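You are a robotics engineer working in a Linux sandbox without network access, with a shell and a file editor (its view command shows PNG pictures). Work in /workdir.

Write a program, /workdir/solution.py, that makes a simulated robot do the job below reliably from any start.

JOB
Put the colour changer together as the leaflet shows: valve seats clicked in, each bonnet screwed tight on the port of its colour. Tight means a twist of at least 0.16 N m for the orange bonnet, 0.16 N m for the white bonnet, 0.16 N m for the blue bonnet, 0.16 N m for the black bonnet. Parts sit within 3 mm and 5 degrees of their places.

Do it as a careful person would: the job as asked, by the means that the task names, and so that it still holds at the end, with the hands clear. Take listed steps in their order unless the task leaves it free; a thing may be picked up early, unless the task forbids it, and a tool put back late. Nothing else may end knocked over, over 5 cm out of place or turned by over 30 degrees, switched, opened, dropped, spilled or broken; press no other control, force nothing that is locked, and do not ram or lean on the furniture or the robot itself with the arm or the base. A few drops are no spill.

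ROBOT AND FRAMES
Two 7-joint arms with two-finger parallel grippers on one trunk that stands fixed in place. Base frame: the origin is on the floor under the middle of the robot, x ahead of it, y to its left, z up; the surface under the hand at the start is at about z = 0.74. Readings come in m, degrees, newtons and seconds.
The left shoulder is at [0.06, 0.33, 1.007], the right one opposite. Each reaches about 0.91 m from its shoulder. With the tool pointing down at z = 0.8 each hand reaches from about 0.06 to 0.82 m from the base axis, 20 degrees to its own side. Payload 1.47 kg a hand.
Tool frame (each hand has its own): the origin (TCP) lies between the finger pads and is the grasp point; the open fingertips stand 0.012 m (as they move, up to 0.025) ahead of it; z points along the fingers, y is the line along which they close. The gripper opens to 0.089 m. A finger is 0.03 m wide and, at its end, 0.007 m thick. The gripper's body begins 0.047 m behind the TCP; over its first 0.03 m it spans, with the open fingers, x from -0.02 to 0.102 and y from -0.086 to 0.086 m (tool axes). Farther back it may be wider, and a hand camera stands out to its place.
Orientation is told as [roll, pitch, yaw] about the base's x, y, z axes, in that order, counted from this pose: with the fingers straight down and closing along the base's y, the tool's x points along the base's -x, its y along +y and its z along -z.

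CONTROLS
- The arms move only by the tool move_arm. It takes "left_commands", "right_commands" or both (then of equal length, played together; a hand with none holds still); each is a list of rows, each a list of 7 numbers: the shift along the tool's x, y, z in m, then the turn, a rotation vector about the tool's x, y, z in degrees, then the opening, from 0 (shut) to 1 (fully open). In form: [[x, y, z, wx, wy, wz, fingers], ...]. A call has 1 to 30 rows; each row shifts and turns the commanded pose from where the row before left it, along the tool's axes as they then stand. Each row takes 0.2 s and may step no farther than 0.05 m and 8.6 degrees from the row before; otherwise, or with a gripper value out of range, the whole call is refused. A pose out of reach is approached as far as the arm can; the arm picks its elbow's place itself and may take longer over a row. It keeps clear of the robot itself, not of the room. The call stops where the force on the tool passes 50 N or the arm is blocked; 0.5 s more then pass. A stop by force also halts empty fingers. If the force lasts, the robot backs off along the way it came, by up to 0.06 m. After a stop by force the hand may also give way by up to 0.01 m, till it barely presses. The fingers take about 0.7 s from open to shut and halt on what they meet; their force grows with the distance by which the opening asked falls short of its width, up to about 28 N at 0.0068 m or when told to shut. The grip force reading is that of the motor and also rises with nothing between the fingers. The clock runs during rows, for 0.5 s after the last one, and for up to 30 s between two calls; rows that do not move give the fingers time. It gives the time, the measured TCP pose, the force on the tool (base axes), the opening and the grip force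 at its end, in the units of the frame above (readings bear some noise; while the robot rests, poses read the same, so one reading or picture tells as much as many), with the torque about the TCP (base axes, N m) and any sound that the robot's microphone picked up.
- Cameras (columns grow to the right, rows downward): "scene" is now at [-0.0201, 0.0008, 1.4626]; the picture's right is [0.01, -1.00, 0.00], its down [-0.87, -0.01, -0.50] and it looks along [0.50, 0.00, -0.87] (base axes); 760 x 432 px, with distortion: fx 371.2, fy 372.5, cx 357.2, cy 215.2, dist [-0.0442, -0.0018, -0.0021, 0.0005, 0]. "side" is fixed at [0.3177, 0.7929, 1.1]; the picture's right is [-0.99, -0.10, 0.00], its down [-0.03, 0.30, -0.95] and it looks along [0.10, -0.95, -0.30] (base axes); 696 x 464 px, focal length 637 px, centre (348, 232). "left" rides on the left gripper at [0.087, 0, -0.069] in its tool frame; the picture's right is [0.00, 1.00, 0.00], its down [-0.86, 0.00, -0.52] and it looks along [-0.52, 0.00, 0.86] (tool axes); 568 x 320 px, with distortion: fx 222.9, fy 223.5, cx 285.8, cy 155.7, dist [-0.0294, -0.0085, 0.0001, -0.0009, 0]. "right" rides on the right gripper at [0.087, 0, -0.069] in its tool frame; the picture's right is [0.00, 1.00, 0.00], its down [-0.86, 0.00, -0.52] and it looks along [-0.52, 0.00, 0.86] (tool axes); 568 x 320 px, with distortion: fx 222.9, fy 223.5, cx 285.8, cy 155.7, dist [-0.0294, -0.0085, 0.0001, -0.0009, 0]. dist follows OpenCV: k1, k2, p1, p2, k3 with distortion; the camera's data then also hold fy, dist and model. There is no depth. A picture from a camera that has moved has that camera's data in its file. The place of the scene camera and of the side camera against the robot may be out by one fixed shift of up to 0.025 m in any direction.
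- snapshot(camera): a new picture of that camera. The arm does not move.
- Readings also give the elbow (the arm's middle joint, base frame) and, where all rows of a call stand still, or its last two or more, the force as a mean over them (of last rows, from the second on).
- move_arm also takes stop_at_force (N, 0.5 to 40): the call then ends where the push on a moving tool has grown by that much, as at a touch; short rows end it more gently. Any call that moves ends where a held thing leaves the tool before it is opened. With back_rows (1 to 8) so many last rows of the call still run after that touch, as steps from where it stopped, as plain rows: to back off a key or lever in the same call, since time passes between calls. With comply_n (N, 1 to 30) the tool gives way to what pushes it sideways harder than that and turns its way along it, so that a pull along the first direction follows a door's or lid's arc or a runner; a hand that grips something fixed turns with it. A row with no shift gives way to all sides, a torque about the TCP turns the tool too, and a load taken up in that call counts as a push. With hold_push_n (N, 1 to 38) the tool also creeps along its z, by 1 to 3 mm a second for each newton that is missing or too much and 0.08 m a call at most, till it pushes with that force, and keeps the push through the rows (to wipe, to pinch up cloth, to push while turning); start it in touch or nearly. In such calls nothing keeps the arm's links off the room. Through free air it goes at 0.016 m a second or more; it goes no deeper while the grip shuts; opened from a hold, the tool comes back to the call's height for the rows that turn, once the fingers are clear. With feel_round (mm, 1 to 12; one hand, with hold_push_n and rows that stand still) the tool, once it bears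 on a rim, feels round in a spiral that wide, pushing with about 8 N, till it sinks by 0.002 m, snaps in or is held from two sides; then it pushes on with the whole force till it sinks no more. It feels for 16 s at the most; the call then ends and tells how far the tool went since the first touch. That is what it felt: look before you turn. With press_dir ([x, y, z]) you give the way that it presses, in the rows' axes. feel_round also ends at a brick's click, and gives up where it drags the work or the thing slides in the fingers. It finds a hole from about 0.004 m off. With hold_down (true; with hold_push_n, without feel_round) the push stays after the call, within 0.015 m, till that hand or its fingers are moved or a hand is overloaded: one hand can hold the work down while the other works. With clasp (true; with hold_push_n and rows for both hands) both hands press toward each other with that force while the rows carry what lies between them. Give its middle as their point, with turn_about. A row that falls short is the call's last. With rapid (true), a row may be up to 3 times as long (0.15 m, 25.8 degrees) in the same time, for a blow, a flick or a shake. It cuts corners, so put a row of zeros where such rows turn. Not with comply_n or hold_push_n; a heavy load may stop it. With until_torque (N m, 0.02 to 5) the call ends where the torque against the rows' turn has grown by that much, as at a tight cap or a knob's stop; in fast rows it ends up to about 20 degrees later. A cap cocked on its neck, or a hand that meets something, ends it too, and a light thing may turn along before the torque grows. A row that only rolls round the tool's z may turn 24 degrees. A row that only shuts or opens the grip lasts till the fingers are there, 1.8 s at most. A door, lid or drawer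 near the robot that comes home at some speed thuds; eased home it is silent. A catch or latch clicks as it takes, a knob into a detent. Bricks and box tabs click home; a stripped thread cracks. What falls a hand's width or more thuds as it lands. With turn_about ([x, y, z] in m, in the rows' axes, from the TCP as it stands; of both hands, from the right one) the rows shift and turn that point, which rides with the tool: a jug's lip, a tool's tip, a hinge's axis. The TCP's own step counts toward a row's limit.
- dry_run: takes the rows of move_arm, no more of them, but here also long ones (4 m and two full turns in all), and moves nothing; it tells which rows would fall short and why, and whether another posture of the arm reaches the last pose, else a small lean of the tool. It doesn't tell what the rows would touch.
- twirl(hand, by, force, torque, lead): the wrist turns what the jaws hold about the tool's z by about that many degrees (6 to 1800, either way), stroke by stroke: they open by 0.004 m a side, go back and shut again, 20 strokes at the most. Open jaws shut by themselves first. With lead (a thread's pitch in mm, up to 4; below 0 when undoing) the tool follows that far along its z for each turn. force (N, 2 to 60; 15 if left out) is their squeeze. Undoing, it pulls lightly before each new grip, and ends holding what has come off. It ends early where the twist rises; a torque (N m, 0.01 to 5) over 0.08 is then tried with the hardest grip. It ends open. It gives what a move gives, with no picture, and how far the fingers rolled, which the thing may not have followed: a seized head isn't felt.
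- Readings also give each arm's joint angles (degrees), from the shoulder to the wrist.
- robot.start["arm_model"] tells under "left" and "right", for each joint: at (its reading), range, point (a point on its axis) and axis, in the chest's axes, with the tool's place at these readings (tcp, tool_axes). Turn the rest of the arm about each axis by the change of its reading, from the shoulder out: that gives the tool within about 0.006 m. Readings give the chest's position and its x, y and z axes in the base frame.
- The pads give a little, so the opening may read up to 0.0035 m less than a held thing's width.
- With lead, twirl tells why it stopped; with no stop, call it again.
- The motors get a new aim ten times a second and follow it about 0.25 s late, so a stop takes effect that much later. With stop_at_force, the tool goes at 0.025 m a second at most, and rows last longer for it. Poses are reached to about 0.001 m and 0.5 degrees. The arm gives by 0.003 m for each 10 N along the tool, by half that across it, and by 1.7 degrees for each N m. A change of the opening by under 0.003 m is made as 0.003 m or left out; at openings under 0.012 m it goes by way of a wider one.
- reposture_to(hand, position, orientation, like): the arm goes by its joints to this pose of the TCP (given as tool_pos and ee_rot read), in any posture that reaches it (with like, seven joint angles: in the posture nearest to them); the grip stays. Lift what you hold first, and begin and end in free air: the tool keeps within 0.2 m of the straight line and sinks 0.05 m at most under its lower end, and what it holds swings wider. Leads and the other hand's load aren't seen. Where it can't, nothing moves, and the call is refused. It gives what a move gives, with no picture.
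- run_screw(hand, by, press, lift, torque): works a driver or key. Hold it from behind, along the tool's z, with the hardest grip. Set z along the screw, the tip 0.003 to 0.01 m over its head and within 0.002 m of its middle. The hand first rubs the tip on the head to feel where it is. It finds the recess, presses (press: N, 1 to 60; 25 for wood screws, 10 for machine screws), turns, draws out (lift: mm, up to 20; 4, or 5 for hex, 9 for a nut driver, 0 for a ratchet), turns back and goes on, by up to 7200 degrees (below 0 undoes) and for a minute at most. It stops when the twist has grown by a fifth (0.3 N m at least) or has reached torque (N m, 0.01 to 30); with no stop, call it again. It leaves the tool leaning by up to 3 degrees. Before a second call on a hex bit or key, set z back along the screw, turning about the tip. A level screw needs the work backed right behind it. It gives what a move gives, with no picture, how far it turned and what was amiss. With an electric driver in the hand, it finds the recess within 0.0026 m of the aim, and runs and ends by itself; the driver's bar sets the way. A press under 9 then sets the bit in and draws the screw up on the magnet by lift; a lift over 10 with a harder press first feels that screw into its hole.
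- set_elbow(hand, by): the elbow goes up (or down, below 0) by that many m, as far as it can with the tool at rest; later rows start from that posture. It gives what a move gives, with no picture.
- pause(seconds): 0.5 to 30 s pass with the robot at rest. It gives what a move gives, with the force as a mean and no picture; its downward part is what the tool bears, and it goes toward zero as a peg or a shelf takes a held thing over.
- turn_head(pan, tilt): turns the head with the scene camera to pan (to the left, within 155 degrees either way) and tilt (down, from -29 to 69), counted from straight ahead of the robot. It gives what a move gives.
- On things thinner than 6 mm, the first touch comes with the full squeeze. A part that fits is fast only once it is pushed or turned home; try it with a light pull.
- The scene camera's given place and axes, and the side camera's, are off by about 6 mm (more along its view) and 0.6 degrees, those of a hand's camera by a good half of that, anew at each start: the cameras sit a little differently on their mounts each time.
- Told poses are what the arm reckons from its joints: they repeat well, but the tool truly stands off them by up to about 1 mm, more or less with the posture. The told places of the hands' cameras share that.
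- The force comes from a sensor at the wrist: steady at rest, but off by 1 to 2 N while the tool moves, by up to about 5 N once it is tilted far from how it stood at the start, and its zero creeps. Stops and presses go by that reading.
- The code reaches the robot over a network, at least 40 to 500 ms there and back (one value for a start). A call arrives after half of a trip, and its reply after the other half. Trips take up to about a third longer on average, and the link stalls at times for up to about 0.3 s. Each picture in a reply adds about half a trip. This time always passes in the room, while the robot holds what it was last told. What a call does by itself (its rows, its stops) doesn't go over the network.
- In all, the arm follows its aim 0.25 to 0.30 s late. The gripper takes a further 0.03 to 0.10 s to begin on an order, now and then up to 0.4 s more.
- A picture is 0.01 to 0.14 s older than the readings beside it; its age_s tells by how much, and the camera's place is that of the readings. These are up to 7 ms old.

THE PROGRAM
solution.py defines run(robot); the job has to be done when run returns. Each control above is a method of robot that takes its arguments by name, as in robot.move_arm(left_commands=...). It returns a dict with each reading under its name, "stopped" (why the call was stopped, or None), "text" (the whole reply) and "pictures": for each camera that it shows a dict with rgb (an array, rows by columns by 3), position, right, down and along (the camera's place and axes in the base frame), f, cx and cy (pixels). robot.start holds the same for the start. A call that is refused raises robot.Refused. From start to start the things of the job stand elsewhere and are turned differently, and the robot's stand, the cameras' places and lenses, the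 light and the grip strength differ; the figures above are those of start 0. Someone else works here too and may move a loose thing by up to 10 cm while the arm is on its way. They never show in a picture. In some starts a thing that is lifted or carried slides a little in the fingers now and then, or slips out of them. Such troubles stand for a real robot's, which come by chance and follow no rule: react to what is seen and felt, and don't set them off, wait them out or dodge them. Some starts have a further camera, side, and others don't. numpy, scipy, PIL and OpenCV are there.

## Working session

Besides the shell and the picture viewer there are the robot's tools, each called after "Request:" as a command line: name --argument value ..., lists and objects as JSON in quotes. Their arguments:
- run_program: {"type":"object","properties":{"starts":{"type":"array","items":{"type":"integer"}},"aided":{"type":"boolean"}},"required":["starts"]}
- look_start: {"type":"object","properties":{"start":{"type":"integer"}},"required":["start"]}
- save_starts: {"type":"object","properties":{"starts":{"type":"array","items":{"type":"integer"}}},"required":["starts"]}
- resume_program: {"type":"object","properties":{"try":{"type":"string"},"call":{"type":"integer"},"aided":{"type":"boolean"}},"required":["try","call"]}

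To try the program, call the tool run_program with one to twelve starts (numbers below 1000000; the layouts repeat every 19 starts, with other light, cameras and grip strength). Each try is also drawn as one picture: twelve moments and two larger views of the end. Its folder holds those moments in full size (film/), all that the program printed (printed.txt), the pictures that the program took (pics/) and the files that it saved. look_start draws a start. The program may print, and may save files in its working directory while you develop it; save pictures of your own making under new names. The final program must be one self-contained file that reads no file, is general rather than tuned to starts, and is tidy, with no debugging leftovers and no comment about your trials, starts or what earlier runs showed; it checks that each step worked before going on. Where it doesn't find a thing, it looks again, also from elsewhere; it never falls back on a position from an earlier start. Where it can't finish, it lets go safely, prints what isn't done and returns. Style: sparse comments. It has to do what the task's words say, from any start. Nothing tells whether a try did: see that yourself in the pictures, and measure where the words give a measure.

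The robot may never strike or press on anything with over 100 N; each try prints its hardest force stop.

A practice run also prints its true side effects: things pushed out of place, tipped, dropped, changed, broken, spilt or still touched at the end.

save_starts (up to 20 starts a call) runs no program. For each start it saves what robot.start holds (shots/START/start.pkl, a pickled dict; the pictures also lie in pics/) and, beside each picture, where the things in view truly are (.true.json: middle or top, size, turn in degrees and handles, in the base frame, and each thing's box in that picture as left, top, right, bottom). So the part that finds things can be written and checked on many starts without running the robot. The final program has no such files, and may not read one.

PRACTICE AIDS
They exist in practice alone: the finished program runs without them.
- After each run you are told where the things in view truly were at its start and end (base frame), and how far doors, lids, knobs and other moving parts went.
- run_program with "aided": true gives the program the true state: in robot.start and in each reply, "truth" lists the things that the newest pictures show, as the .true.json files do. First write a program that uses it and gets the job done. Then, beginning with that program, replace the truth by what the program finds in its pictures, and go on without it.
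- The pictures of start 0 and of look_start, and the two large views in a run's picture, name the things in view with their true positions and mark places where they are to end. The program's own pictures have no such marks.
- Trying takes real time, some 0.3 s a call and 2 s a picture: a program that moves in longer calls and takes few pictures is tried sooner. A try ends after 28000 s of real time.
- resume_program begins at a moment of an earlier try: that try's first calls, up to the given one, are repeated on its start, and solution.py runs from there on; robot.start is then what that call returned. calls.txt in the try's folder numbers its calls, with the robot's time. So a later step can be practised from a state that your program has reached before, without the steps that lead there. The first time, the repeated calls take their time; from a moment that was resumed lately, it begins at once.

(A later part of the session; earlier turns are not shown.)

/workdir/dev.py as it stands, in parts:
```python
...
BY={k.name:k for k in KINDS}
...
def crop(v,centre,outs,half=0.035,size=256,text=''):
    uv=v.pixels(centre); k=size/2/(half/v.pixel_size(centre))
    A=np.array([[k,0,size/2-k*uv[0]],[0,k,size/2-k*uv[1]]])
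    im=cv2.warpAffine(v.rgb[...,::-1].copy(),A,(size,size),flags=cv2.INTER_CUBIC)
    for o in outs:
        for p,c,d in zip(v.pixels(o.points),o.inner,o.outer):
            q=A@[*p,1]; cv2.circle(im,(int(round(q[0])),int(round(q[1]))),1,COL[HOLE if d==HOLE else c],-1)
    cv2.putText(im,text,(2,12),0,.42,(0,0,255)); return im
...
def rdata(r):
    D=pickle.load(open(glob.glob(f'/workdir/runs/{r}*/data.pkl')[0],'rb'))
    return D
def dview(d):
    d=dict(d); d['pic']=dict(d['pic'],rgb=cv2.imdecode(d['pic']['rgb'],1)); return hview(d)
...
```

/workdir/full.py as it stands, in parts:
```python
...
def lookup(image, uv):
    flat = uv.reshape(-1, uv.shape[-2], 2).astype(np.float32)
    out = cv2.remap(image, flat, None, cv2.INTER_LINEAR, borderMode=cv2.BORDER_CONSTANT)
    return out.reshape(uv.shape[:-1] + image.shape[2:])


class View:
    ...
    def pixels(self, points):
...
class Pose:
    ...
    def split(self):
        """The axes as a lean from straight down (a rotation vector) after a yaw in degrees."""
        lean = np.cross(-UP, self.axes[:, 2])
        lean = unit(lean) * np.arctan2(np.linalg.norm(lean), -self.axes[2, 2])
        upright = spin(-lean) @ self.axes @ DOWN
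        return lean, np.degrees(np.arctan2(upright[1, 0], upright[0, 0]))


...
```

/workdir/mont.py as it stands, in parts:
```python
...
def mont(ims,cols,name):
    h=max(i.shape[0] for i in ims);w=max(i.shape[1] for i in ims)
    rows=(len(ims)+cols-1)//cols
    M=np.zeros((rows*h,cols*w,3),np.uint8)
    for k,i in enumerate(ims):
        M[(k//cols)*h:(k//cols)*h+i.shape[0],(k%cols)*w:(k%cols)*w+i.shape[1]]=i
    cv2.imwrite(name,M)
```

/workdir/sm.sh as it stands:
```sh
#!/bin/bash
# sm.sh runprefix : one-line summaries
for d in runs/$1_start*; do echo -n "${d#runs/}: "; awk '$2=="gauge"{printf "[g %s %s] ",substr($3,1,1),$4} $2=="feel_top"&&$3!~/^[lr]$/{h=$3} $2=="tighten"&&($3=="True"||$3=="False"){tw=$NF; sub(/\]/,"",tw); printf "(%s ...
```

Request:
run_program --starts '[19,21,24,25,27,34,35,36,37,28]' --aided true

```text
start 19: the program ran to its end; ended at 1565 s after 825 calls; force stops 0; side effects: none; picture: runs/024_start19/film.png
truly, at the start (base frame, m): piston needle middle [0.337, -0.147, 0.772], turned 93.0 degrees; valve spring middle [0.289, -0.15, 0.76], turned 93.0 degrees; piston needle middle [0.34, -0.197, 0.772], turned 93.0 degrees; valve spring middle [0.292, -0.2, 0.76], turned 93.0 degrees; piston needle middle [0.343, -0.247, 0.772], turned 93.0 degrees; valve spring middle [0.295, -0.25, 0.76], turned 93.0 degrees; paint strainer middle [0.397, 0.131, 0.766], turned -70.0 degrees; valve seat middle [0.404, 0.202, 0.752], turned -167.0 degrees; valve seat middle [0.242, 0.059, 0.752], turned 172.0 degrees; valve seat middle [0.409, -0.185, 0.752], turned 56.0 degrees; orange bonnet middle [0.324, 0.075, 0.757], turned -6.0 degrees; white bonnet middle [0.295, -0.062, 0.757], turned 157.0 degrees;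 blue bonnet middle [0.449, 0.259, 0.757], turned -91.0 degrees; black bonnet middle [0.385, -0.022, 0.757], turned 29.0 degrees; needle stand middle [0.316, -0.198, 0.757], turned -87.0 degrees; red sample middle [0.537, -0.4, 0.755], turned -87.0 degrees
truly, at the end (base frame, m): piston needle middle [0.488, 0.054, 0.81], turned 109.0 degrees; valve spring middle [0.488, 0.053, 0.832], turned 93.0 degrees; piston needle middle [0.487, -0.009, 0.81], turned 108.0 degrees; valve spring middle [0.487, -0.01, 0.832], turned 124.0 degrees; piston needle middle [0.488, -0.071, 0.81], turned 108.0 degrees; valve spring middle [0.488, -0.071, 0.832], turned 124.0 degrees; paint strainer middle [0.488, -0.132, 0.814], turned -85.0 degrees; valve seat middle [0.488, 0.053, 0.8], turned 178.0 degrees; valve seat middle [0.488, -0.071, 0.8], turned 142.0 degrees; valve seat middle [0.488, -0.009, 0.8], turned 71.0 degrees; orange bonnet middle [0.488, 0.053, 0.818], turned 83.0 degrees; white bonnet middle [0.488, -0.009, 0.818], turned -65.0 degrees; blue bonnet middle [0.488, -0.071, 0.818], turned -142.0 degrees; black bonnet middle [0.488, -0.133, 0.818], turned 103.0 degrees; primed cover middle [0.533, 0.51, 0.755], turned -88.0 degrees; sample box right front ear middle [0.523, -0.556, 0.741], turned to -0.0 degrees (shut 90.0, open 0.0)
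truly, parts that move: sample box right front ear turns from 90 (shut) to 0 (open) degrees: -0 at the start, -0 to -0 on the way, -0 at the end
The colour changer is put together.

start 21: the program ran to its end; ended at 1706 s after 959 calls; force stops 0; side effects: none; picture: runs/024_start21/film.png
truly, at the start (base frame, m): piston needle middle [0.397, -0.04, 0.772], turned 90.0 degrees; valve spring middle [0.349, -0.04, 0.76], turned 90.0 degrees; piston needle middle [0.397, -0.09, 0.772], turned 90.0 degrees; valve spring middle [0.349, -0.09, 0.76], turned 90.0 degrees; piston needle middle [0.397, -0.14, 0.772], turned 90.0 degrees; valve spring middle [0.349, -0.14, 0.76], turned 90.0 degrees; paint strainer middle [0.449, -0.054, 0.766], turned 43.0 degrees; valve seat middle [0.317, 0.054, 0.752], turned 118.0 degrees; valve seat middle [0.468, 0.146, 0.752], turned 80.0 degrees; valve seat middle [0.319, 0.262, 0.752], turned 75.0 degrees; orange bonnet middle [0.313, 0.125, 0.757], turned -100.0 degrees; white bonnet middle [0.455, 0.243, 0.757], turned 143.0 degrees; blue bonnet middle [0.423, 0.064, 0.757], turned -152.0 degrees; black bonnet middle [0.404, 0.165, 0.757], turned 110.0 degrees; needle stand middle [0.373, -0.09, 0.757], turned -90.0 degrees; red sample middle [0.587, -0.3, 0.755], turned -87.0 degrees
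truly, at the end (base frame, m): piston needle middle [0.538, 0.154, 0.81], turned 90.0 degrees; valve spring middle [0.537, 0.154, 0.832], turned 90.0 degrees; piston needle middle [0.538, 0.091, 0.81], turned 90.0 degrees; valve spring middle [0.539, 0.092, 0.832], turned 90.0 degrees; piston needle middle [0.538, 0.029, 0.81], turned 89.0 degrees; valve spring middle [0.538, 0.029, 0.832], turned 89.0 degrees; paint strainer middle [0.538, -0.033, 0.814], turned 43.0 degrees; valve seat middle [0.538, 0.091, 0.8], turned 133.0 degrees; valve seat middle [0.538, 0.153, 0.8], turned 79.0 degrees; valve seat middle [0.538, 0.029, 0.8], turned 42.0 degrees; orange bonnet middle [0.538, 0.153, 0.818], turned -153.0 degrees; white bonnet middle [0.538, 0.091, 0.818], turned 41.0 degrees; blue bonnet middle [0.538, 0.029, 0.818], turned 92.0 degrees; black bonnet middle [0.538, -0.033, 0.818], turned 86.0 degrees; primed cover middle [0.583, 0.5, 0.755], turned -93.0 degrees; sample box right side middle [0.573, -0.553, 0.741], turned to 0.0 degrees (shut 90.0, open 0.0)
truly, parts that move: sample box right side turns from 90 (shut) to 0 (open) degrees: 0 at the start, 0 to 0 on the way, 0 at the end
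Setback with the blue bonnet for the blue port: the left arm can't get there
The colour changer is put together.

start 24: the program ran to its end; ended at 1398 s after 853 calls; force stops 0; side effects: none; picture: runs/024_start24/film.png
truly, at the start (base frame, m): piston needle middle [0.506, -0.111, 0.772], turned 86.0 degrees; valve spring middle [0.458, -0.108, 0.76], turned 86.0 degrees; piston needle middle [0.502, -0.161, 0.772], turned 86.0 degrees; valve spring middle [0.454, -0.157, 0.76], turned 86.0 degrees; piston needle middle [0.498, -0.211, 0.772], turned 86.0 degrees; valve spring middle [0.45, -0.207, 0.76], turned 86.0 degrees; paint strainer middle [0.378, 0.312, 0.766], turned -41.0 degrees; valve seat middle [0.333, -0.08, 0.752], turned 91.0 degrees; valve seat middle [0.345, 0.03, 0.752], turned -103.0 degrees; valve seat middle [0.367, -0.155, 0.752], turned -62.0 degrees; orange bonnet middle [0.518, 0.258, 0.757], turned 42.0 degrees; white bonnet middle [0.379, 0.119, 0.757], turned 59.0 degrees; blue bonnet middle [0.5, -0.049, 0.758], turned -123.0 degrees; black bonnet middle [0.438, -0.01, 0.757], turned 49.0 degrees; red sample middle [0.637, -0.35, 0.755], turned -87.0 degrees; yellow sample middle [0.707, -0.35, 0.755], turned -92.0 degrees
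truly, at the end (base frame, m): piston needle middle [0.588, 0.103, 0.81], turned 100.0 degrees; valve spring middle [0.588, 0.104, 0.832], turned 101.0 degrees; piston needle middle [0.588, 0.041, 0.81], turned 101.0 degrees; valve spring middle [0.589, 0.042, 0.832], turned 100.0 degrees; piston needle middle [0.588, -0.021, 0.81], turned 100.0 degrees; valve spring middle [0.587, -0.021, 0.832], turned 100.0 degrees; paint strainer middle [0.588, -0.083, 0.814], turned -71.0 degrees; valve seat middle [0.588, 0.041, 0.8], turned 91.0 degrees; valve seat middle [0.588, 0.103, 0.8], turned -117.0 degrees; valve seat middle [0.588, -0.021, 0.8], turned -62.0 degrees; orange bonnet middle [0.588, 0.103, 0.818], turned 41.0 degrees; white bonnet middle [0.588, 0.041, 0.818], turned 68.0 degrees; blue bonnet middle [0.588, -0.021, 0.818], turned -144.0 degrees; black bonnet middle [0.588, -0.083, 0.818], turned 86.0 degrees; primed cover middle [0.633, 0.56, 0.755], turned -88.0 degrees; sample box right front ear middle [0.623, -0.507, 0.741], turned to -0.0 degrees (shut 90.0, open 0.0)
truly, parts that move: sample box right front ear turns from 90 (shut) to 0 (open) degrees: -0 at the start, -0 to -0 on the way, -0 at the end
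The colour changer is put together.

start 25: the program ran to its end; ended at 1652 s after 907 calls; force stops 0; side effects: none; picture: runs/024_start25/film.png
truly, at the start (base frame, m): piston needle middle [0.366, -0.057, 0.772], turned 80.0 degrees; valve spring middle [0.318, -0.049, 0.76], turned 80.0 degrees; piston needle middle [0.357, -0.106, 0.772], turned 80.0 degrees; valve spring middle [0.31, -0.098, 0.76], turned 80.0 degrees; piston needle middle [0.348, -0.155, 0.772], turned 80.0 degrees; valve spring middle [0.301, -0.147, 0.76], turned 80.0 degrees; paint strainer middle [0.297, 0.137, 0.766], turned 26.0 degrees; valve seat middle [0.222, -0.043, 0.752], turned -99.0 degrees; valve seat middle [0.424, -0.034, 0.752], turned -49.0 degrees; valve seat middle [0.232, -0.131, 0.752], turned 167.0 degrees; orange bonnet middle [0.43, -0.189, 0.757], turned 97.0 degrees; white bonnet middle [0.346, 0.041, 0.757], turned 136.0 degrees; blue bonnet middle [0.491, 0.213, 0.757], turned -57.0 degrees; black bonnet middle [0.413, 0.046, 0.757], turned -93.0 degrees; leaflet middle [0.693, 0.067, 0.873], turned -101.0 degrees; needle stand middle [0.333, -0.102, 0.757], turned -100.0 degrees
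truly, at the end (base frame, m): piston needle middle [0.488, 0.104, 0.81], turned 110.0 degrees; valve spring middle [0.489, 0.103, 0.832], turned 109.0 degrees; piston needle middle [0.488, 0.041, 0.81], turned 95.0 degrees; valve spring middle [0.489, 0.041, 0.832], turned 109.0 degrees; piston needle middle [0.488, -0.021, 0.81], turned 95.0 degrees; valve spring middle [0.489, -0.021, 0.832], turned 111.0 degrees; paint strainer middle [0.488, -0.083, 0.814], turned 26.0 degrees; valve seat middle [0.488, 0.041, 0.8], turned -68.0 degrees; valve seat middle [0.488, 0.103, 0.8], turned -36.0 degrees; valve seat middle [0.488, -0.021, 0.8], turned -163.0 degrees; orange bonnet middle [0.488, 0.103, 0.818], turned 174.0 degrees; white bonnet middle [0.488, 0.041, 0.818], turned -96.0 degrees; blue bonnet middle [0.488, -0.021, 0.818], turned -51.0 degrees; black bonnet middle [0.488, -0.083, 0.818], turned 96.0 degrees; primed cover middle [0.533, 0.56, 0.755], turned -88.0 degrees; primed cover middle [0.533, 0.45, 0.755], turned -93.0 degrees
truly, parts that move: sample box right front ear turns from 90 (shut) to 0 (open) degrees: -0 at the start, -0 to -0 on the way, -0 at the end
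The colour changer is put together.

start 27: the program ran to its end; ended at 1275 s after 801 calls; force stops 0; side effects: none; picture: runs/024_start27/film.png
truly, at the start (base frame, m): piston needle middle [0.424, -0.134, 0.772], turned 79.0 degrees; valve spring middle [0.377, -0.125, 0.76], turned 79.0 degrees; piston needle middle [0.415, -0.183, 0.772], turned 79.0 degrees; valve spring middle [0.368, -0.174, 0.76], turned 79.0 degrees; piston needle middle [0.406, -0.232, 0.772], turned 79.0 degrees; valve spring middle [0.358, -0.223, 0.76], turned 79.0 degrees; paint strainer middle [0.286, -0.267, 0.766], turned 59.0 degrees; valve seat middle [0.294, 0.089, 0.752], turned -121.0 degrees; valve seat middle [0.363, 0.057, 0.752], turned -69.0 degrees; valve seat middle [0.483, 0.269, 0.752], turned 12.0 degrees; orange bonnet middle [0.404, -0.021, 0.757], turned -28.0 degrees; white bonnet middle [0.384, 0.162, 0.757], turned -21.0 degrees; blue bonnet middle [0.547, 0.183, 0.757], turned -27.0 degrees; black bonnet middle [0.302, 0.185, 0.757], turned -133.0 degrees; needle stand middle [0.391, -0.178, 0.757], turned -101.0 degrees; leaflet middle [0.721, 0.005, 0.873], turned -92.0 degrees
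truly, at the end (base frame, m): piston needle middle [0.538, 0.053, 0.81], turned 94.0 degrees; valve spring middle [0.538, 0.053, 0.832], turned 109.0 degrees; piston needle middle [0.538, -0.009, 0.81], turned 95.0 degrees; valve spring middle [0.537, -0.01, 0.832], turned 110.0 degrees; piston needle middle [0.538, -0.071, 0.81], turned 94.0 degrees; valve spring middle [0.539, -0.072, 0.832], turned 95.0 degrees; paint strainer middle [0.538, -0.133, 0.814], turned 90.0 degrees; valve seat middle [0.538, -0.009, 0.8], turned -151.0 degrees; valve seat middle [0.538, 0.053, 0.8], turned -84.0 degrees; valve seat middle [0.538, -0.071, 0.8], turned -16.0 degrees; orange bonnet middle [0.538, 0.053, 0.818], turned 84.0 degrees; white bonnet middle [0.538, -0.009, 0.818], turned -81.0 degrees; blue bonnet middle [0.538, -0.071, 0.818], turned -106.0 degrees; black bonnet middle [0.538, -0.133, 0.818], turned -94.0 degrees; primed cover middle [0.583, 0.51, 0.755], turned -88.0 degrees; sample box right front ear middle [0.573, -0.556, 0.741], turned to -0.0 degrees (shut 90.0, open 0.0)
truly, parts that move: sample box right front ear turns from 90 (shut) to 0 (open) degrees: -0 at the start, -0 to -0 on the way, -0 at the end
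The colour changer is put together.

start 34: the program ran to its end; ended at 1446 s after 966 calls; force stops 0; side effects: none; picture: runs/024_start34/film.png
truly, at the start (base frame, m): piston needle middle [0.407, -0.021, 0.772], turned 104.0 degrees; valve spring middle [0.361, -0.033, 0.76], turned 104.0 degrees; piston needle middle [0.419, -0.07, 0.772], turned 104.0 degrees; valve spring middle [0.373, -0.081, 0.76], turned 104.0 degrees; piston needle middle [0.431, -0.118, 0.772], turned 104.0 degrees; valve spring middle [0.385, -0.13, 0.76], turned 104.0 degrees; paint strainer middle [0.433, 0.063, 0.766], turned 34.0 degrees; valve seat middle [0.602, -0.116, 0.752], turned -53.0 degrees; valve seat middle [0.496, -0.103, 0.752], turned 44.0 degrees; valve seat middle [0.51, 0.146, 0.752], turned -136.0 degrees; orange bonnet middle [0.443, 0.136, 0.757], turned 11.0 degrees; white bonnet middle [0.426, 0.356, 0.757], turned 178.0 degrees; blue bonnet middle [0.411, 0.257, 0.757], turned 105.0 degrees; black bonnet middle [0.514, -0.019, 0.757], turned 78.0 degrees; needle stand middle [0.396, -0.076, 0.757], turned -76.0 degrees; red sample middle [0.637, -0.3, 0.755], turned -87.0 degrees
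truly, at the end (base frame, m): piston needle middle [0.588, 0.154, 0.81], turned 134.0 degrees; valve spring middle [0.589, 0.155, 0.832], turned 134.0 degrees; piston needle middle [0.588, 0.092, 0.81], turned 119.0 degrees; valve spring middle [0.588, 0.092, 0.832], turned 134.0 degrees; piston needle middle [0.588, 0.03, 0.81], turned 118.0 degrees; valve spring middle [0.569, 0.077, 0.795], turned -160.0 degrees; paint strainer middle [0.433, 0.063, 0.766], turned 34.0 degrees; valve seat middle [0.588, 0.091, 0.8], turned -38.0 degrees; valve seat middle [0.588, 0.029, 0.8], turned 59.0 degrees; valve seat middle [0.588, 0.153, 0.8], turned -136.0 degrees; orange bonnet middle [0.443, 0.136, 0.757], turned 11.0 degrees; white bonnet middle [0.426, 0.356, 0.757], turned 178.0 degrees; blue bonnet middle [0.411, 0.257, 0.757], turned 105.0 degrees; black bonnet middle [0.491, -0.051, 0.77], turned 90.0 degrees; primed cover middle [0.633, 0.5, 0.755], turned -93.0 degrees; sample box right side middle [0.623, -0.553, 0.741], turned to 0.0 degrees (shut 90.0, open 0.0)
truly, parts that move: sample box right side turns from 90 (shut) to 0 (open) degrees: 0 at the start, 0 to 0 on the way, 0 at the end
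Setback with the valve spring for the blue port: the valve spring is felt -6 mm off its height
Stopped: a valve spring is nowhere to be seen. Not done: valve spring (blue port), paint strainer (black port), orange bonnet (orange port), white bonnet (white port), blue bonnet (blue port), black bonnet (black port)

start 35: the program ran to its end; ended at 1376 s after 826 calls; force stops 0; side effects: none; picture: runs/024_start35/film.png
truly, at the start (base frame, m): piston needle middle [0.429, -0.054, 0.772], turned 80.0 degrees; valve spring middle [0.382, -0.045, 0.76], turned 80.0 degrees; piston needle middle [0.42, -0.103, 0.772], turned 80.0 degrees; valve spring middle [0.373, -0.094, 0.76], turned 80.0 degrees; piston needle middle [0.411, -0.152, 0.772], turned 80.0 degrees; valve spring middle [0.364, -0.143, 0.76], turned 80.0 degrees; paint strainer middle [0.539, 0.328, 0.766], turned -176.0 degrees; valve seat middle [0.551, 0.277, 0.752], turned 13.0 degrees; valve seat middle [0.356, 0.119, 0.752], turned -38.0 degrees; valve seat middle [0.412, 0.013, 0.752], turned 72.0 degrees; orange bonnet middle [0.373, 0.177, 0.757], turned -169.0 degrees; white bonnet middle [0.513, 0.151, 0.757], turned -98.0 degrees; blue bonnet middle [0.441, 0.095, 0.757], turned -67.0 degrees; black bonnet middle [0.508, 0.067, 0.757], turned 91.0 degrees; needle stand middle [0.396, -0.099, 0.757], turned -100.0 degrees; leaflet middle [0.755, 0.068, 0.873], turned -86.0 degrees
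truly, at the end (base frame, m): piston needle middle [0.588, 0.153, 0.81], turned 110.0 degrees; valve spring middle [0.589, 0.152, 0.832], turned 109.0 degrees; piston needle middle [0.588, 0.09, 0.81], turned 109.0 degrees; valve spring middle [0.588, 0.09, 0.832], turned 118.0 degrees; piston needle middle [0.588, 0.029, 0.81], turned 110.0 degrees; valve spring middle [0.589, 0.028, 0.832], turned 106.0 degrees; paint strainer middle [0.588, -0.033, 0.814], turned 154.0 degrees; valve seat middle [0.588, 0.153, 0.8], turned -2.0 degrees; valve seat middle [0.588, 0.029, 0.8], turned -37.0 degrees; valve seat middle [0.588, 0.091, 0.8], turned 83.0 degrees; orange bonnet middle [0.588, 0.153, 0.818], turned 84.0 degrees; white bonnet middle [0.588, 0.091, 0.818], turned -95.0 degrees; blue bonnet middle [0.588, 0.029, 0.818], turned -143.0 degrees; black bonnet middle [0.588, -0.033, 0.818], turned -53.0 degrees; primed cover middle [0.633, 0.5, 0.755], turned -93.0 degrees; sample box right side middle [0.623, -0.553, 0.741], turned to 0.0 degrees (shut 90.0, open 0.0)
truly, parts that move: sample box right side turns from 90 (shut) to 0 (open) degrees: 0 at the start, 0 to 0 on the way, 0 at the end
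Setback with the white bonnet for the white port: the fingers met something on their way down to the white bonnet
The colour changer is put together.

start 36: the program ran to its end; ended at 1406 s after 856 calls; force stops 0; side effects: none; picture: runs/024_start36/film.png
truly, at the start (base frame, m): piston needle middle [0.364, -0.113, 0.772], turned 87.0 degrees; valve spring middle [0.316, -0.111, 0.76], turned 87.0 degrees; piston needle middle [0.362, -0.163, 0.772], turned 87.0 degrees; valve spring middle [0.314, -0.161, 0.76], turned 87.0 degrees; piston needle middle [0.36, -0.213, 0.772], turned 87.0 degrees; valve spring middle [0.312, -0.211, 0.76], turned 87.0 degrees; paint strainer middle [0.38, -0.05, 0.766], turned -158.0 degrees; valve seat middle [0.239, -0.266, 0.752], turned 141.0 degrees; valve seat middle [0.393, 0.049, 0.752], turned -3.0 degrees; valve seat middle [0.424, -0.12, 0.752], turned 138.0 degrees; orange bonnet middle [0.227, 0.08, 0.757], turned -123.0 degrees; white bonnet middle [0.239, -0.062, 0.757], turned 93.0 degrees; blue bonnet middle [0.478, 0.175, 0.757], turned -8.0 degrees; black bonnet middle [0.322, 0.007, 0.757], turned 159.0 degrees; leaflet middle [0.706, 0.043, 0.873], turned -95.0 degrees; needle stand middle [0.338, -0.162, 0.757], turned -93.0 degrees
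truly, at the end (base frame, m): piston needle middle [0.488, 0.054, 0.81], turned 117.0 degrees; valve spring middle [0.489, 0.053, 0.832], turned 118.0 degrees; piston needle middle [0.488, -0.009, 0.81], turned 102.0 degrees; valve spring middle [0.488, -0.009, 0.832], turned 117.0 degrees; piston needle middle [0.488, -0.071, 0.81], turned 102.0 degrees; valve spring middle [0.489, -0.07, 0.832], turned 103.0 degrees; paint strainer middle [0.488, -0.133, 0.814], turned -160.0 degrees; valve seat middle [0.488, -0.071, 0.8], turned 172.0 degrees; valve seat middle [0.488, 0.053, 0.8], turned -4.0 degrees; valve seat middle [0.488, -0.009, 0.8], turned 153.0 degrees; orange bonnet middle [0.488, 0.053, 0.818], turned -126.0 degrees; white bonnet middle [0.488, -0.009, 0.818], turned 89.0 degrees; blue bonnet middle [0.488, -0.071, 0.818], turned -176.0 degrees; black bonnet middle [0.488, -0.133, 0.818], turned 66.0 degrees; primed cover middle [0.533, 0.51, 0.755], turned -88.0 degrees; sample box right front ear middle [0.523, -0.556, 0.741], turned to -0.0 degrees (shut 90.0, open 0.0)
truly, parts that move: sample box right front ear turns from 90 (shut) to 0 (open) degrees: -0 at the start, -0 to -0 on the way, -0 at the end
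The colour changer is put together.

start 37: the program ran to its end; ended at 1381 s after 871 calls; force stops 0; side effects: none; picture: runs/024_start37/film.png
truly, at the start (base frame, m): piston needle middle [0.39, -0.089, 0.772], turned 88.0 degrees; valve spring middle [0.342, -0.087, 0.76], turned 88.0 degrees; piston needle middle [0.388, -0.139, 0.772], turned 88.0 degrees; valve spring middle [0.34, -0.137, 0.76], turned 88.0 degrees; piston needle middle [0.387, -0.188, 0.772], turned 88.0 degrees; valve spring middle [0.339, -0.187, 0.76], turned 88.0 degrees; paint strainer middle [0.442, 0.289, 0.766], turned -4.0 degrees; valve seat middle [0.455, -0.184, 0.752], turned -113.0 degrees; valve seat middle [0.494, 0.112, 0.752], turned 23.0 degrees; valve seat middle [0.651, 0.206, 0.752], turned -36.0 degrees; orange bonnet middle [0.508, 0.234, 0.757], turned -45.0 degrees; white bonnet middle [0.33, 0.136, 0.757], turned -13.0 degrees; blue bonnet middle [0.432, 0.029, 0.757], turned -84.0 degrees; black bonnet middle [0.418, 0.127, 0.757], turned -177.0 degrees; needle stand middle [0.364, -0.138, 0.757], turned -92.0 degrees; red sample middle [0.637, -0.35, 0.755], turned -87.0 degrees
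truly, at the end (base frame, m): piston needle middle [0.588, 0.103, 0.81], turned 116.0 degrees; valve spring middle [0.589, 0.102, 0.832], turned 119.0 degrees; piston needle middle [0.588, 0.042, 0.81], turned 118.0 degrees; valve spring middle [0.588, 0.041, 0.832], turned 107.0 degrees; piston needle middle [0.588, -0.021, 0.81], turned 118.0 degrees; valve spring middle [0.589, -0.022, 0.832], turned 118.0 degrees; paint strainer middle [0.588, -0.083, 0.814], turned -34.0 degrees; valve seat middle [0.588, -0.021, 0.8], turned -97.0 degrees; valve seat middle [0.588, 0.103, 0.8], turned 22.0 degrees; valve seat middle [0.588, 0.041, 0.8], turned -50.0 degrees; orange bonnet middle [0.588, 0.103, 0.818], turned -109.0 degrees; white bonnet middle [0.588, 0.041, 0.818], turned -81.0 degrees; blue bonnet middle [0.588, -0.021, 0.818], turned -97.0 degrees; black bonnet middle [0.588, -0.083, 0.818], turned -161.0 degrees; primed cover middle [0.633, 0.56, 0.755], turned -88.0 degrees; sample box right front ear middle [0.623, -0.506, 0.741], turned to -0.0 degrees (shut 90.0, open 0.0)
truly, parts that move: sample box right front ear turns from 90 (shut) to 0 (open) degrees: -0 at the start, -0 to -0 on the way, -0 at the end
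Setback with the piston needle for the orange port: the piston needle slipped out of the left hand
The colour changer is put together.

start 28: the program ran to its end; ended at 1482 s after 845 calls; force stops 0; side effects: none; picture: runs/024_start28/film.png
truly, at the start (base frame, m): piston needle middle [0.397, -0.057, 0.772], turned 99.0 degrees; valve spring middle [0.35, -0.064, 0.76], turned 99.0 degrees; piston needle middle [0.405, -0.106, 0.772], turned 99.0 degrees; valve spring middle [0.357, -0.113, 0.76], turned 99.0 degrees; piston needle middle [0.413, -0.155, 0.772], turned 99.0 degrees; valve spring middle [0.365, -0.163, 0.76], turned 99.0 degrees; paint strainer middle [0.291, 0.081, 0.766], turned -44.0 degrees; valve seat middle [0.481, 0.203, 0.752], turned 134.0 degrees; valve seat middle [0.381, 0.018, 0.752], turned 84.0 degrees; valve seat middle [0.379, 0.201, 0.752], turned 17.0 degrees; orange bonnet middle [0.497, 0.268, 0.757], turned -98.0 degrees; white bonnet middle [0.414, 0.086, 0.757], turned 87.0 degrees; blue bonnet middle [0.354, 0.085, 0.757], turned -69.0 degrees; black bonnet middle [0.312, 0.317, 0.757], turned 0.0 degrees; needle stand middle [0.381, -0.11, 0.757], turned -81.0 degrees; leaflet middle [0.711, 0.121, 0.873], turned -87.0 degrees
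truly, at the end (base frame, m): piston needle middle [0.538, 0.154, 0.81], turned 102.0 degrees; valve spring middle [0.539, 0.153, 0.832], turned 102.0 degrees; piston needle middle [0.538, 0.092, 0.81], turned 113.0 degrees; valve spring middle [0.539, 0.092, 0.832], turned 100.0 degrees; piston needle middle [0.539, 0.03, 0.81], turned 115.0 degrees; valve spring middle [0.539, 0.03, 0.832], turned 115.0 degrees; paint strainer middle [0.538, -0.033, 0.814], turned -74.0 degrees; valve seat middle [0.538, 0.153, 0.8], turned 134.0 degrees; valve seat middle [0.538, 0.091, 0.8], turned 83.0 degrees; valve seat middle [0.538, 0.029, 0.8], turned -1.0 degrees; orange bonnet middle [0.538, 0.153, 0.818], turned -139.0 degrees; white bonnet middle [0.538, 0.091, 0.818], turned 84.0 degrees; blue bonnet middle [0.538, 0.029, 0.818], turned -47.0 degrees; black bonnet middle [0.538, -0.033, 0.818], turned -96.0 degrees; primed cover middle [0.583, 0.5, 0.755], turned -93.0 degrees; primed cover middle [0.583, 0.61, 0.755], turned -88.0 degrees
truly, parts that move: sample box right side turns from 90 (shut) to 0 (open) degrees: 0 at the start, 0 to 0 on the way, 0 at the end
The colour changer is put together.
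```

```bash
cd /workdir; ./sm.sh 024; awk '/DONE valve spring white/{f=1} f' runs/024_start34/log.txt | grep -vE "fell_in|ELBOW" | cut -c1-220 | head -60
```

```text
024_start19: [g r -0.1] sea:0.0 sea:0.2 sea:0.3 nee:0.1 nee:0.0 nee:0.0 spr:0.7 [g l 0.1] spr:0.5 spr:0.5 str:-0.3 (-0.02)bon:0.4 (-0.02)bon:0.5 (0.02)bon:0.1 (0.0)bon:0.1 T=1565
024_start21: [g l 0.9] sea:0.2 sea:0.5 [g r -0.1] sea:0.3 nee:0.2 nee:0.2 nee:0.2 spr:0.8 spr:0.8 spr:0.8 str:0.1 (0.01)bon:0.4 (0.0)bon:0.6 (-0.01)bon:0.8 (-0.01)bon:0.6 T=1706
024_start24: [g r -0.2] sea:-0.3 sea:-0.1 sea:-0.0 nee:0.1 nee:-0.2 nee:-0.2 spr:0.6 spr:0.7 spr:0.5 [g l 0.2] str:-0.3 (-0.03)bon:0.5 (-0.03)bon:0.5 (-0.01)bon:0.3 (-0.03)bon:0.4 T=1398
024_start25: [g l -0.1] sea:0.1 sea:0.2 sea:0.1 nee:0.2 nee:0.2 nee:0.0 spr:0.5 spr:0.6 spr:0.5 str:-0.4 [g r 0.3] (-0.01)bon:0.5 (0.0)bon:0.4 (-0.02)bon:0.4 (-0.03)bon:0.5 T=1651
024_start27: [g r 0.4] sea:-0.2 sea:-0.2 [g l -0.7] sea:-0.4 nee:-0.1 nee:-0.3 nee:-0.5 spr:0.3 spr:0.2 spr:0.3 str:-0.6 (0.02)bon:0.1 (0.02)bon:-0.1 (0.01)bon:0.2 (0.02)bon:0.1 T=1275
024_start28: [g l -0.0] [g r 1.3] sea:0.6 sea:0.5 sea:0.6 nee:0.9 nee:0.6 nee:0.3 spr:1.1 spr:0.9 spr:0.9 str:0.1 (0.0)bon:-0.1 (0.01)bon:0.0 (0.0)bon:0.8 (0.0)bon:0.6 T=1482
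024_start34: [g l 0.0] sea:0.1 sea:-0.0 sea:-0.0 nee:0.1 nee:-0.0 nee:-0.1 spr:0.6 spr:0.6 [g r 0.2] T=1446
024_start35: [g l -0.0] sea:0.3 sea:0.5 sea:0.4 nee:0.2 nee:0.4 nee:0.2 spr:0.7 spr:0.9 spr:0.8 str:0.1 (-0.03)bon:0.6 (-0.02)bon:0.8 (-0.02)bon:0.5 (-0.02)bon:0.5 T=1376
024_start36: [g l 0.3] sea:0.1 sea:0.1 sea:-0.2 nee:0.1 nee:-0.1 nee:0.1 spr:0.6 spr:0.5 spr:0.5 str:-0.2 [g r 0.4] (-0.01)bon:0.2 (0.01)bon:0.2 (-0.02)bon:0.2 (-0.01)bon:0.0 T=1406
024_start37: [g l 0.2] sea:0.0 sea:-0.1 sea:0.0 nee:-0.2 nee:-0.2 nee:-0.2 spr:0.5 spr:0.5 spr:0.8 str:-0.2 (0.02)bon:0.3 [g r 0.3] (-0.03)bon:0.3 (-0.03)bon:0.2 (-0.03)bon:0.3 T=1381
443 advance DONE valve spring white
447 PIC25 advance/prepare/locate/look
447 prepare <move left sl0 L0 op26 port1 short0 c1.4 roll 295>300 put[587.9  29.9 857.5] <valve spring [ 385.  -127.8  759.8] t0 s0.72 err [-0.   2.2 -0.2] tilt 0/0>>
454   pick l stop_=5 [ 384.5 -128.3  786. ] F [ 0.4 -0.1  0.2] tz 0.0 w 0.0256  
459 PIC26 advance/enter/check_grip
459 check_grip <valve spring [512.4  28.  784.6] t0 s0.00 err [ -0.6  -2.  -11.4] tilt 0/1>
469   feel_way_in l stop_=4 [587.6  32.7 867.4] F [0.6 0.  0. ] tz 0.0 w 0.0144  
469 enter -0.0008
481   touch l stop_=3 [588.6  29.8 859.6] F [ 0.6 -0.2  0.3] tz 0.0 w 0.0  
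483 feel_top -0.0062
483 EXC advance Setback('the valve spring is felt -6 mm off its height')
490 PIC27 advance/prepare/find/look_for/look
490 detect <valve spring [296.5  -6.8 747.5] t90 s0.32 err [-272.5  -83.8  -47.5] tilt 90/90> <valve spring [581.2 228.5 747.5] t90 s0.23 err [ -7.8  73.5 -84.5] tilt 90/0>
495 PIC28 advance/prepare/find/look_for/confirm/locate/examine/look
500 PIC29 advance/prepare/find/look_for/confirm/locate/examine/look
505 PIC30 advance/prepare/find/look_for/confirm/locate/examine/look
505 examine None
513 PIC31 advance/prepare/find/look_for/confirm/locate/examine/look
517 PIC32 advance/prepare/find/look_for/confirm/locate/examine/look
521 PIC33 advance/prepare/find/look_for/confirm/locate/examine/look
521 examine None
532 PIC34 advance/prepare/find/look_for/look
532 detect <valve spring [554.6 -19.6 798. ] t0 s0.31 err [-14.4 -96.6   3. ] tilt 0/90> <valve spring [372.4 -83.8 759.3] t0 s0.19 err [-196.6 -160.8  -35.7] tilt 0/90> <valve spring [554.  121.9 797.9] t0 s0.30 err [-1
535 PIC35 advance/prepare/find/look_for/confirm/locate/examine/look
539 PIC36 advance/prepare/find/look_for/confirm/locate/examine/look
543 PIC37 advance/prepare/find/look_for/confirm/locate/examine/look
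543 examine <valve spring [524.5   6.5 756.6] t90 s0.31 err [-44.5 -70.5 -38.4] tilt 90/90>
547 PIC38 advance/prepare/locate/examine/look
551 PIC39 advance/prepare/locate/examine/look
556 PIC40 advance/prepare/locate/examine/look
566 PIC41 advance/prepare/locate/examine/look
566 examine <valve spring [521.8   7.6 751.1] t87 s0.30 err [-47.2 -69.4 -43.9] tilt 87/90>
571 PIC42 advance/prepare/locate/examine/look
575 PIC43 advance/prepare/locate/examine/look
579 PIC44 advance/prepare/locate/examine/look
579 examine <black bonnet [513.4 -17.6 756.7] t91 s0.46 err [-0.6  1.4 -0.3] tilt 91/90>
579 prepare <move left sl55 L0 op46 port0 short0 c1.5 roll 118>130 put[491.  -35.8 801.2] <black bonnet [513.4 -17.6 756.7] t91 s0.31 err [-0.6  1.4 -0.3] tilt 91/90>>
592   pick l stop_=5 [506.9 -47.8 770.2] F [ 0.1  0.4 -0.1] tz 0.0 w 0.046  
596 PIC45 advance/shift_part/check_grip
596 check_grip <black bonnet [513.6 -16.9 772.9] t90 s0.00 err [-0.4  2.1  0.9] tilt 90/90>
606   set_down l stop_=3 [490.6 -37.6 800.9] F [-0.3 -0.1 -0.4] tz 0.02 w 0.0348  12 :  
609 advance 
624 PIC46 advance/prepare/locate/calibrate/look
628 PIC47 advance/prepare/locate/calibrate/look
632 PIC48 advance/prepare/locate/calibrate/look
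636 PIC49 advance/prepare/locate/calibrate/look
640 PIC50 advance/prepare/locate/calibrate/look
644 PIC51 advance/prepare/locate/calibrate/look
657   touch r stop_=3 [490.9  58.8 764.5] F [ 0.4 -0.6  0.6] tz 0.02 w 0.0  17 :  
658 gauge right 0.2
664 PIC52 advance/prepare/locate/examine/look
668 PIC53 advance/prepare/locate/examine/look
672 PIC54 advance/prepare/locate/examine/look
672 examine None
680 PIC55 advance/prepare/find/look_for/look
680 detect <valve spring [358.5 -35.1 759.2] t0 s0.21 err [-210.5 -112.1  -35.8] tilt 0/90>
683 PIC56 advance/prepare/find/look_for/confirm/locate/look
686 PIC57 advance/prepare/find/look_for/confirm/locate/examine/look
691 PIC58 advance/prepare/find/look_for/confirm/locate/examine/look
694 PIC59 advance/prepare/find/look_for/confirm/locate/examine/look
```

```bash
cd /workdir; cat t11.py t9.py; grep -n "def seeds" -A42 src/20_vision.py; grep -n "def search" -A36 src/20_vision.py
```

```text
from t9 import *
D=rdata(sys.argv[1]); ims=[]
for i in map(int,sys.argv[2:]):
    d=D[i]; v=dview(d); im=v.rgb[...,::-1].copy(); cv2.putText(im,f"{i} t{d['t']:.0f} {d['tag'][-40:]}",(2,12),0,.45,(0,0,255)); ims.append(im)
mont(ims,3 if len(ims)>4 else 2,'v/a.png')
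from dev import *
import sys
def ev(v,p,size=190,text=''):
    view, outline = v.suited_to(p.kind), v.outline_of(p)
    uv, normal = view.project(outline)
    suits, contrast, seen = (e[0] for e in view.evidence(outline, uv[None], normal, 1.3))
    c=v.pixels(p.centre); k=size/2/(max(.024,p.kind.half*1.5)/v.pixel_size(p.centre))
    A=np.array([[k,0,size/2-k*c[0]],[0,k,size/2-k*c[1]]])
    im=cv2.warpAffine(v.rgb[...,::-1].copy(),A,(size,size),flags=cv2.INTER_CUBIC)
    for q,s,ct,se in zip(uv,suits,contrast,seen):
        q=A@[*q,1]; col=(255,0,255) if se<.5 else (0,0,255) if s<.35 else (255,128,0) if ct<.12 else (0,255,0)
        cv2.circle(im,(int(round(q[0])),int(round(q[1]))),1,col,-1)
    cv2.putText(im,f'{p.score:.2f} {text}',(2,12),0,.45,(0,0,255)); return im
if __name__=='__main__':
  res={}
  for r in RUNS:
    D=drops(r); W,_,_=world_of(D)
    for i,d in enumerate(D):
        if d['tag'] in('pre','close'):
            v=hview(d)
            for t in d['truth']:
                if t['name'] not in BY: continue
                p=tpart(t); nm=t['name']
                if p.kind is NEEDLE and t['tilt']<20: p.sunk_to=STAND_TOP+.023
                if np.linalg.norm(p.centre-v.place)>.26 or lookup(v.clear,v.pixels(part_points(p,.003))).min()<.5: continue
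                if t['tilt']>20:
                    c=search(v,p.kind,v.pixels(p.centre),rests(p.kind,STAND_TOP if p.centre[2]>TABLE+p.kind.radius+.007 and p.kind is SPRING else TABLE))
                    if not c: print('none',r,i,t); continue
                    q=c[0]; nm+=' lying'*('bonn' not in nm)
                else: q=refine(p,[v])
                res.setdefault(nm,[]).append((q.score,np.linalg.norm(q.centre-p.centre),ev(v,q,150)))
            if W.stand and d['truth']:
                st=settle(v,stand_outline,W.stand,(6,3,2))
                for post in st.world(STAND_POSTS):
                    p=Part(SPRING,post+UP*.01,UP)
                    if np.linalg.norm(p.centre-v.place)>.26 or lookup(v.clear,v.pixels(part_points(p,.003))).min()<.5: continue
                    if all(np.linalg.norm((post-t['centre'])[:2])>.015 for t in d['truth'] if t['name'] in BY):
                        q=refine(p,[v]); res.setdefault('bare',[]).append((-q.score,0,ev(v,q,150)))
  ims=[]
  for k,L in sorted(res.items()):
    L.sort(key=lambda x:x[0]); print(k,len(L),np.percentile([x[0] for x in L],[0,10,25,50,90]).round(2),np.percentile([x[1]*1000 for x in L],[50,90,100]).round(1))
    ims+=[x[2] for x in [L[int(len(L)*f)] for f in (0,.05,.12,.25,.5)]]
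  mont(ims,10,'v/a.png')
363:def seeds(view, kind, allowed, count):
364-    """Pixels at the middle of patches of a part's colour and of about its size."""
365-    gate = view.suited_to(kind).gate(kind.colour, 1.3) * allowed
366-    rows, columns = np.mgrid[:view.height:8, :view.width:8]
367-    ground = view.on_level(np.stack([columns, rows], -1).astype(float), TABLE + 0.02) - view.place
368-    size = np.sqrt(np.maximum(ground @ view.axes[:, 2], 0.02) * np.linalg.norm(ground, axis=-1))
369-    radius = cv2.resize(kind.radius * view.focal[0] / size, (view.width, view.height))
370-    response = np.zeros_like(gate)
371-    for r in 2.0 * 1.5 ** np.arange(8):
372-        here = (radius > r / 1.23) & (radius <= r * 1.23)
373-        if (here & (gate > 0.3)).any():
374-            blob = cv2.GaussianBlur(gate, (0, 0), 0.6 * r) - cv2.GaussianBlur(gate, (0, 0), 1.5 * r)
375-            response[here] = blob[here]
376-    found = []
377-    response *= allowed
378-    while len(found) < count and response.max() > 0.1:
379-        row, column = np.unravel_index(response.argmax(), response.shape)
380-        found.append(np.array([column, row], float))
381-        cv2.circle(response, (int(column), int(row)), int(1.5 * radius[row, column]) + 1, 0, -1)
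382-    return found
342:def search(view, kind, uv, poses, span=0.0, sunk_to=0.0, best=3):
343-    """The best fits of a part whose middle lies near a pixel."""
344-    view = view.suited_to(kind)
345-    size = view.pixel_size(view.on_level(uv, poses[0][0]))
346-    gap = 1.3 * 2 ** max(0, round(np.log2(max(kind.radius, 0.6 * kind.half) / size / 7)))
347-    span = max(span, kind.half if kind in (STRAINER, NEEDLE) else 0.7 * kind.radius)
348-    steps = np.arange(-int(span / size / gap) - 1, int(span / size / gap) + 2) * gap
349-    shifts = np.array(list(itertools.product(steps, steps)))
350-    found = []
351-    for z, axis in poses:
352-        fit = view.match(view.outline_of(Part(kind, view.on_level(uv, z), axis, 0, sunk_to), gap), gap, shifts)
353-        found.append((fit.max() + 0.08 * (axis[2] > 0.95), z, axis, shifts[fit.argmax()]))
354-    found.sort(key=lambda f: -f[0])
355-    chosen = []
356-    for fit, z, axis, shift in found:
357-        if fit > 0.2 and len(chosen) < best and all(axis @ p.axis < 0.75 or abs(z - p.centre[2]) > 7 * MM
358-                                                    for p in chosen):
359-            chosen.append(Part(kind, view.on_level(uv + shift, z), axis, 0, sunk_to))
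360-    return sorted((refine(p, [view], (1.5 * gap, 2, 1.5)) for p in chosen), key=lambda p: -p.merit)
361-
362-
363-def seeds(view, kind, allowed, count):
364-    """Pixels at the middle of patches of a part's colour and of about its size."""
365-    gate = view.suited_to(kind).gate(kind.colour, 1.3) * allowed
366-    rows, columns = np.mgrid[:view.height:8, :view.width:8]
367-    ground = view.on_level(np.stack([columns, rows], -1).astype(float), TABLE + 0.02) - view.place
368-    size = np.sqrt(np.maximum(ground @ view.axes[:, 2], 0.02) * np.linalg.norm(ground, axis=-1))
369-    radius = cv2.resize(kind.radius * view.focal[0] / size, (view.width, view.height))
370-    response = np.zeros_like(gate)
371-    for r in 2.0 * 1.5 ** np.arange(8):
372-        here = (radius > r / 1.23) & (radius <= r * 1.23)
373-        if (here & (gate > 0.3)).any():
374-            blob = cv2.GaussianBlur(gate, (0, 0), 0.6 * r) - cv2.GaussianBlur(gate, (0, 0), 1.5 * r)
375-            response[here] = blob[here]
376-    found = []
377-    response *= allowed
378-    while len(found) < count and response.max() > 0.1:
```

```bash
cd /workdir; cat > t15.py <<'EOF'
from t9 import *
# t15.py run kind x y z : crops of all pictures that show that point
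r=sys.argv[1]; k=BY[sys.argv[2]]; c=np.array(list(map(float,sys.argv[3:6]))); lo=int(sys.argv[6]); ims=[]
for i,d in enumerate(rdata(r)):
    if i>=lo and d['cam']!='scene' and len(ims)<24:
        v=dview(d)
        if np.linalg.norm(c-v.place)<.3 and lookup(v.clear,v.pixels(c[None]))[0]: ims.append(crop(v,c,[],.04,200,f"{i} {d['tag'].split('/')[-2]}"))
mont(ims,6,'v/a.png')
EOF
python3 t15.py 024_start34 "valve spring" .569 .077 .795 27
```

```text
(no output)
```

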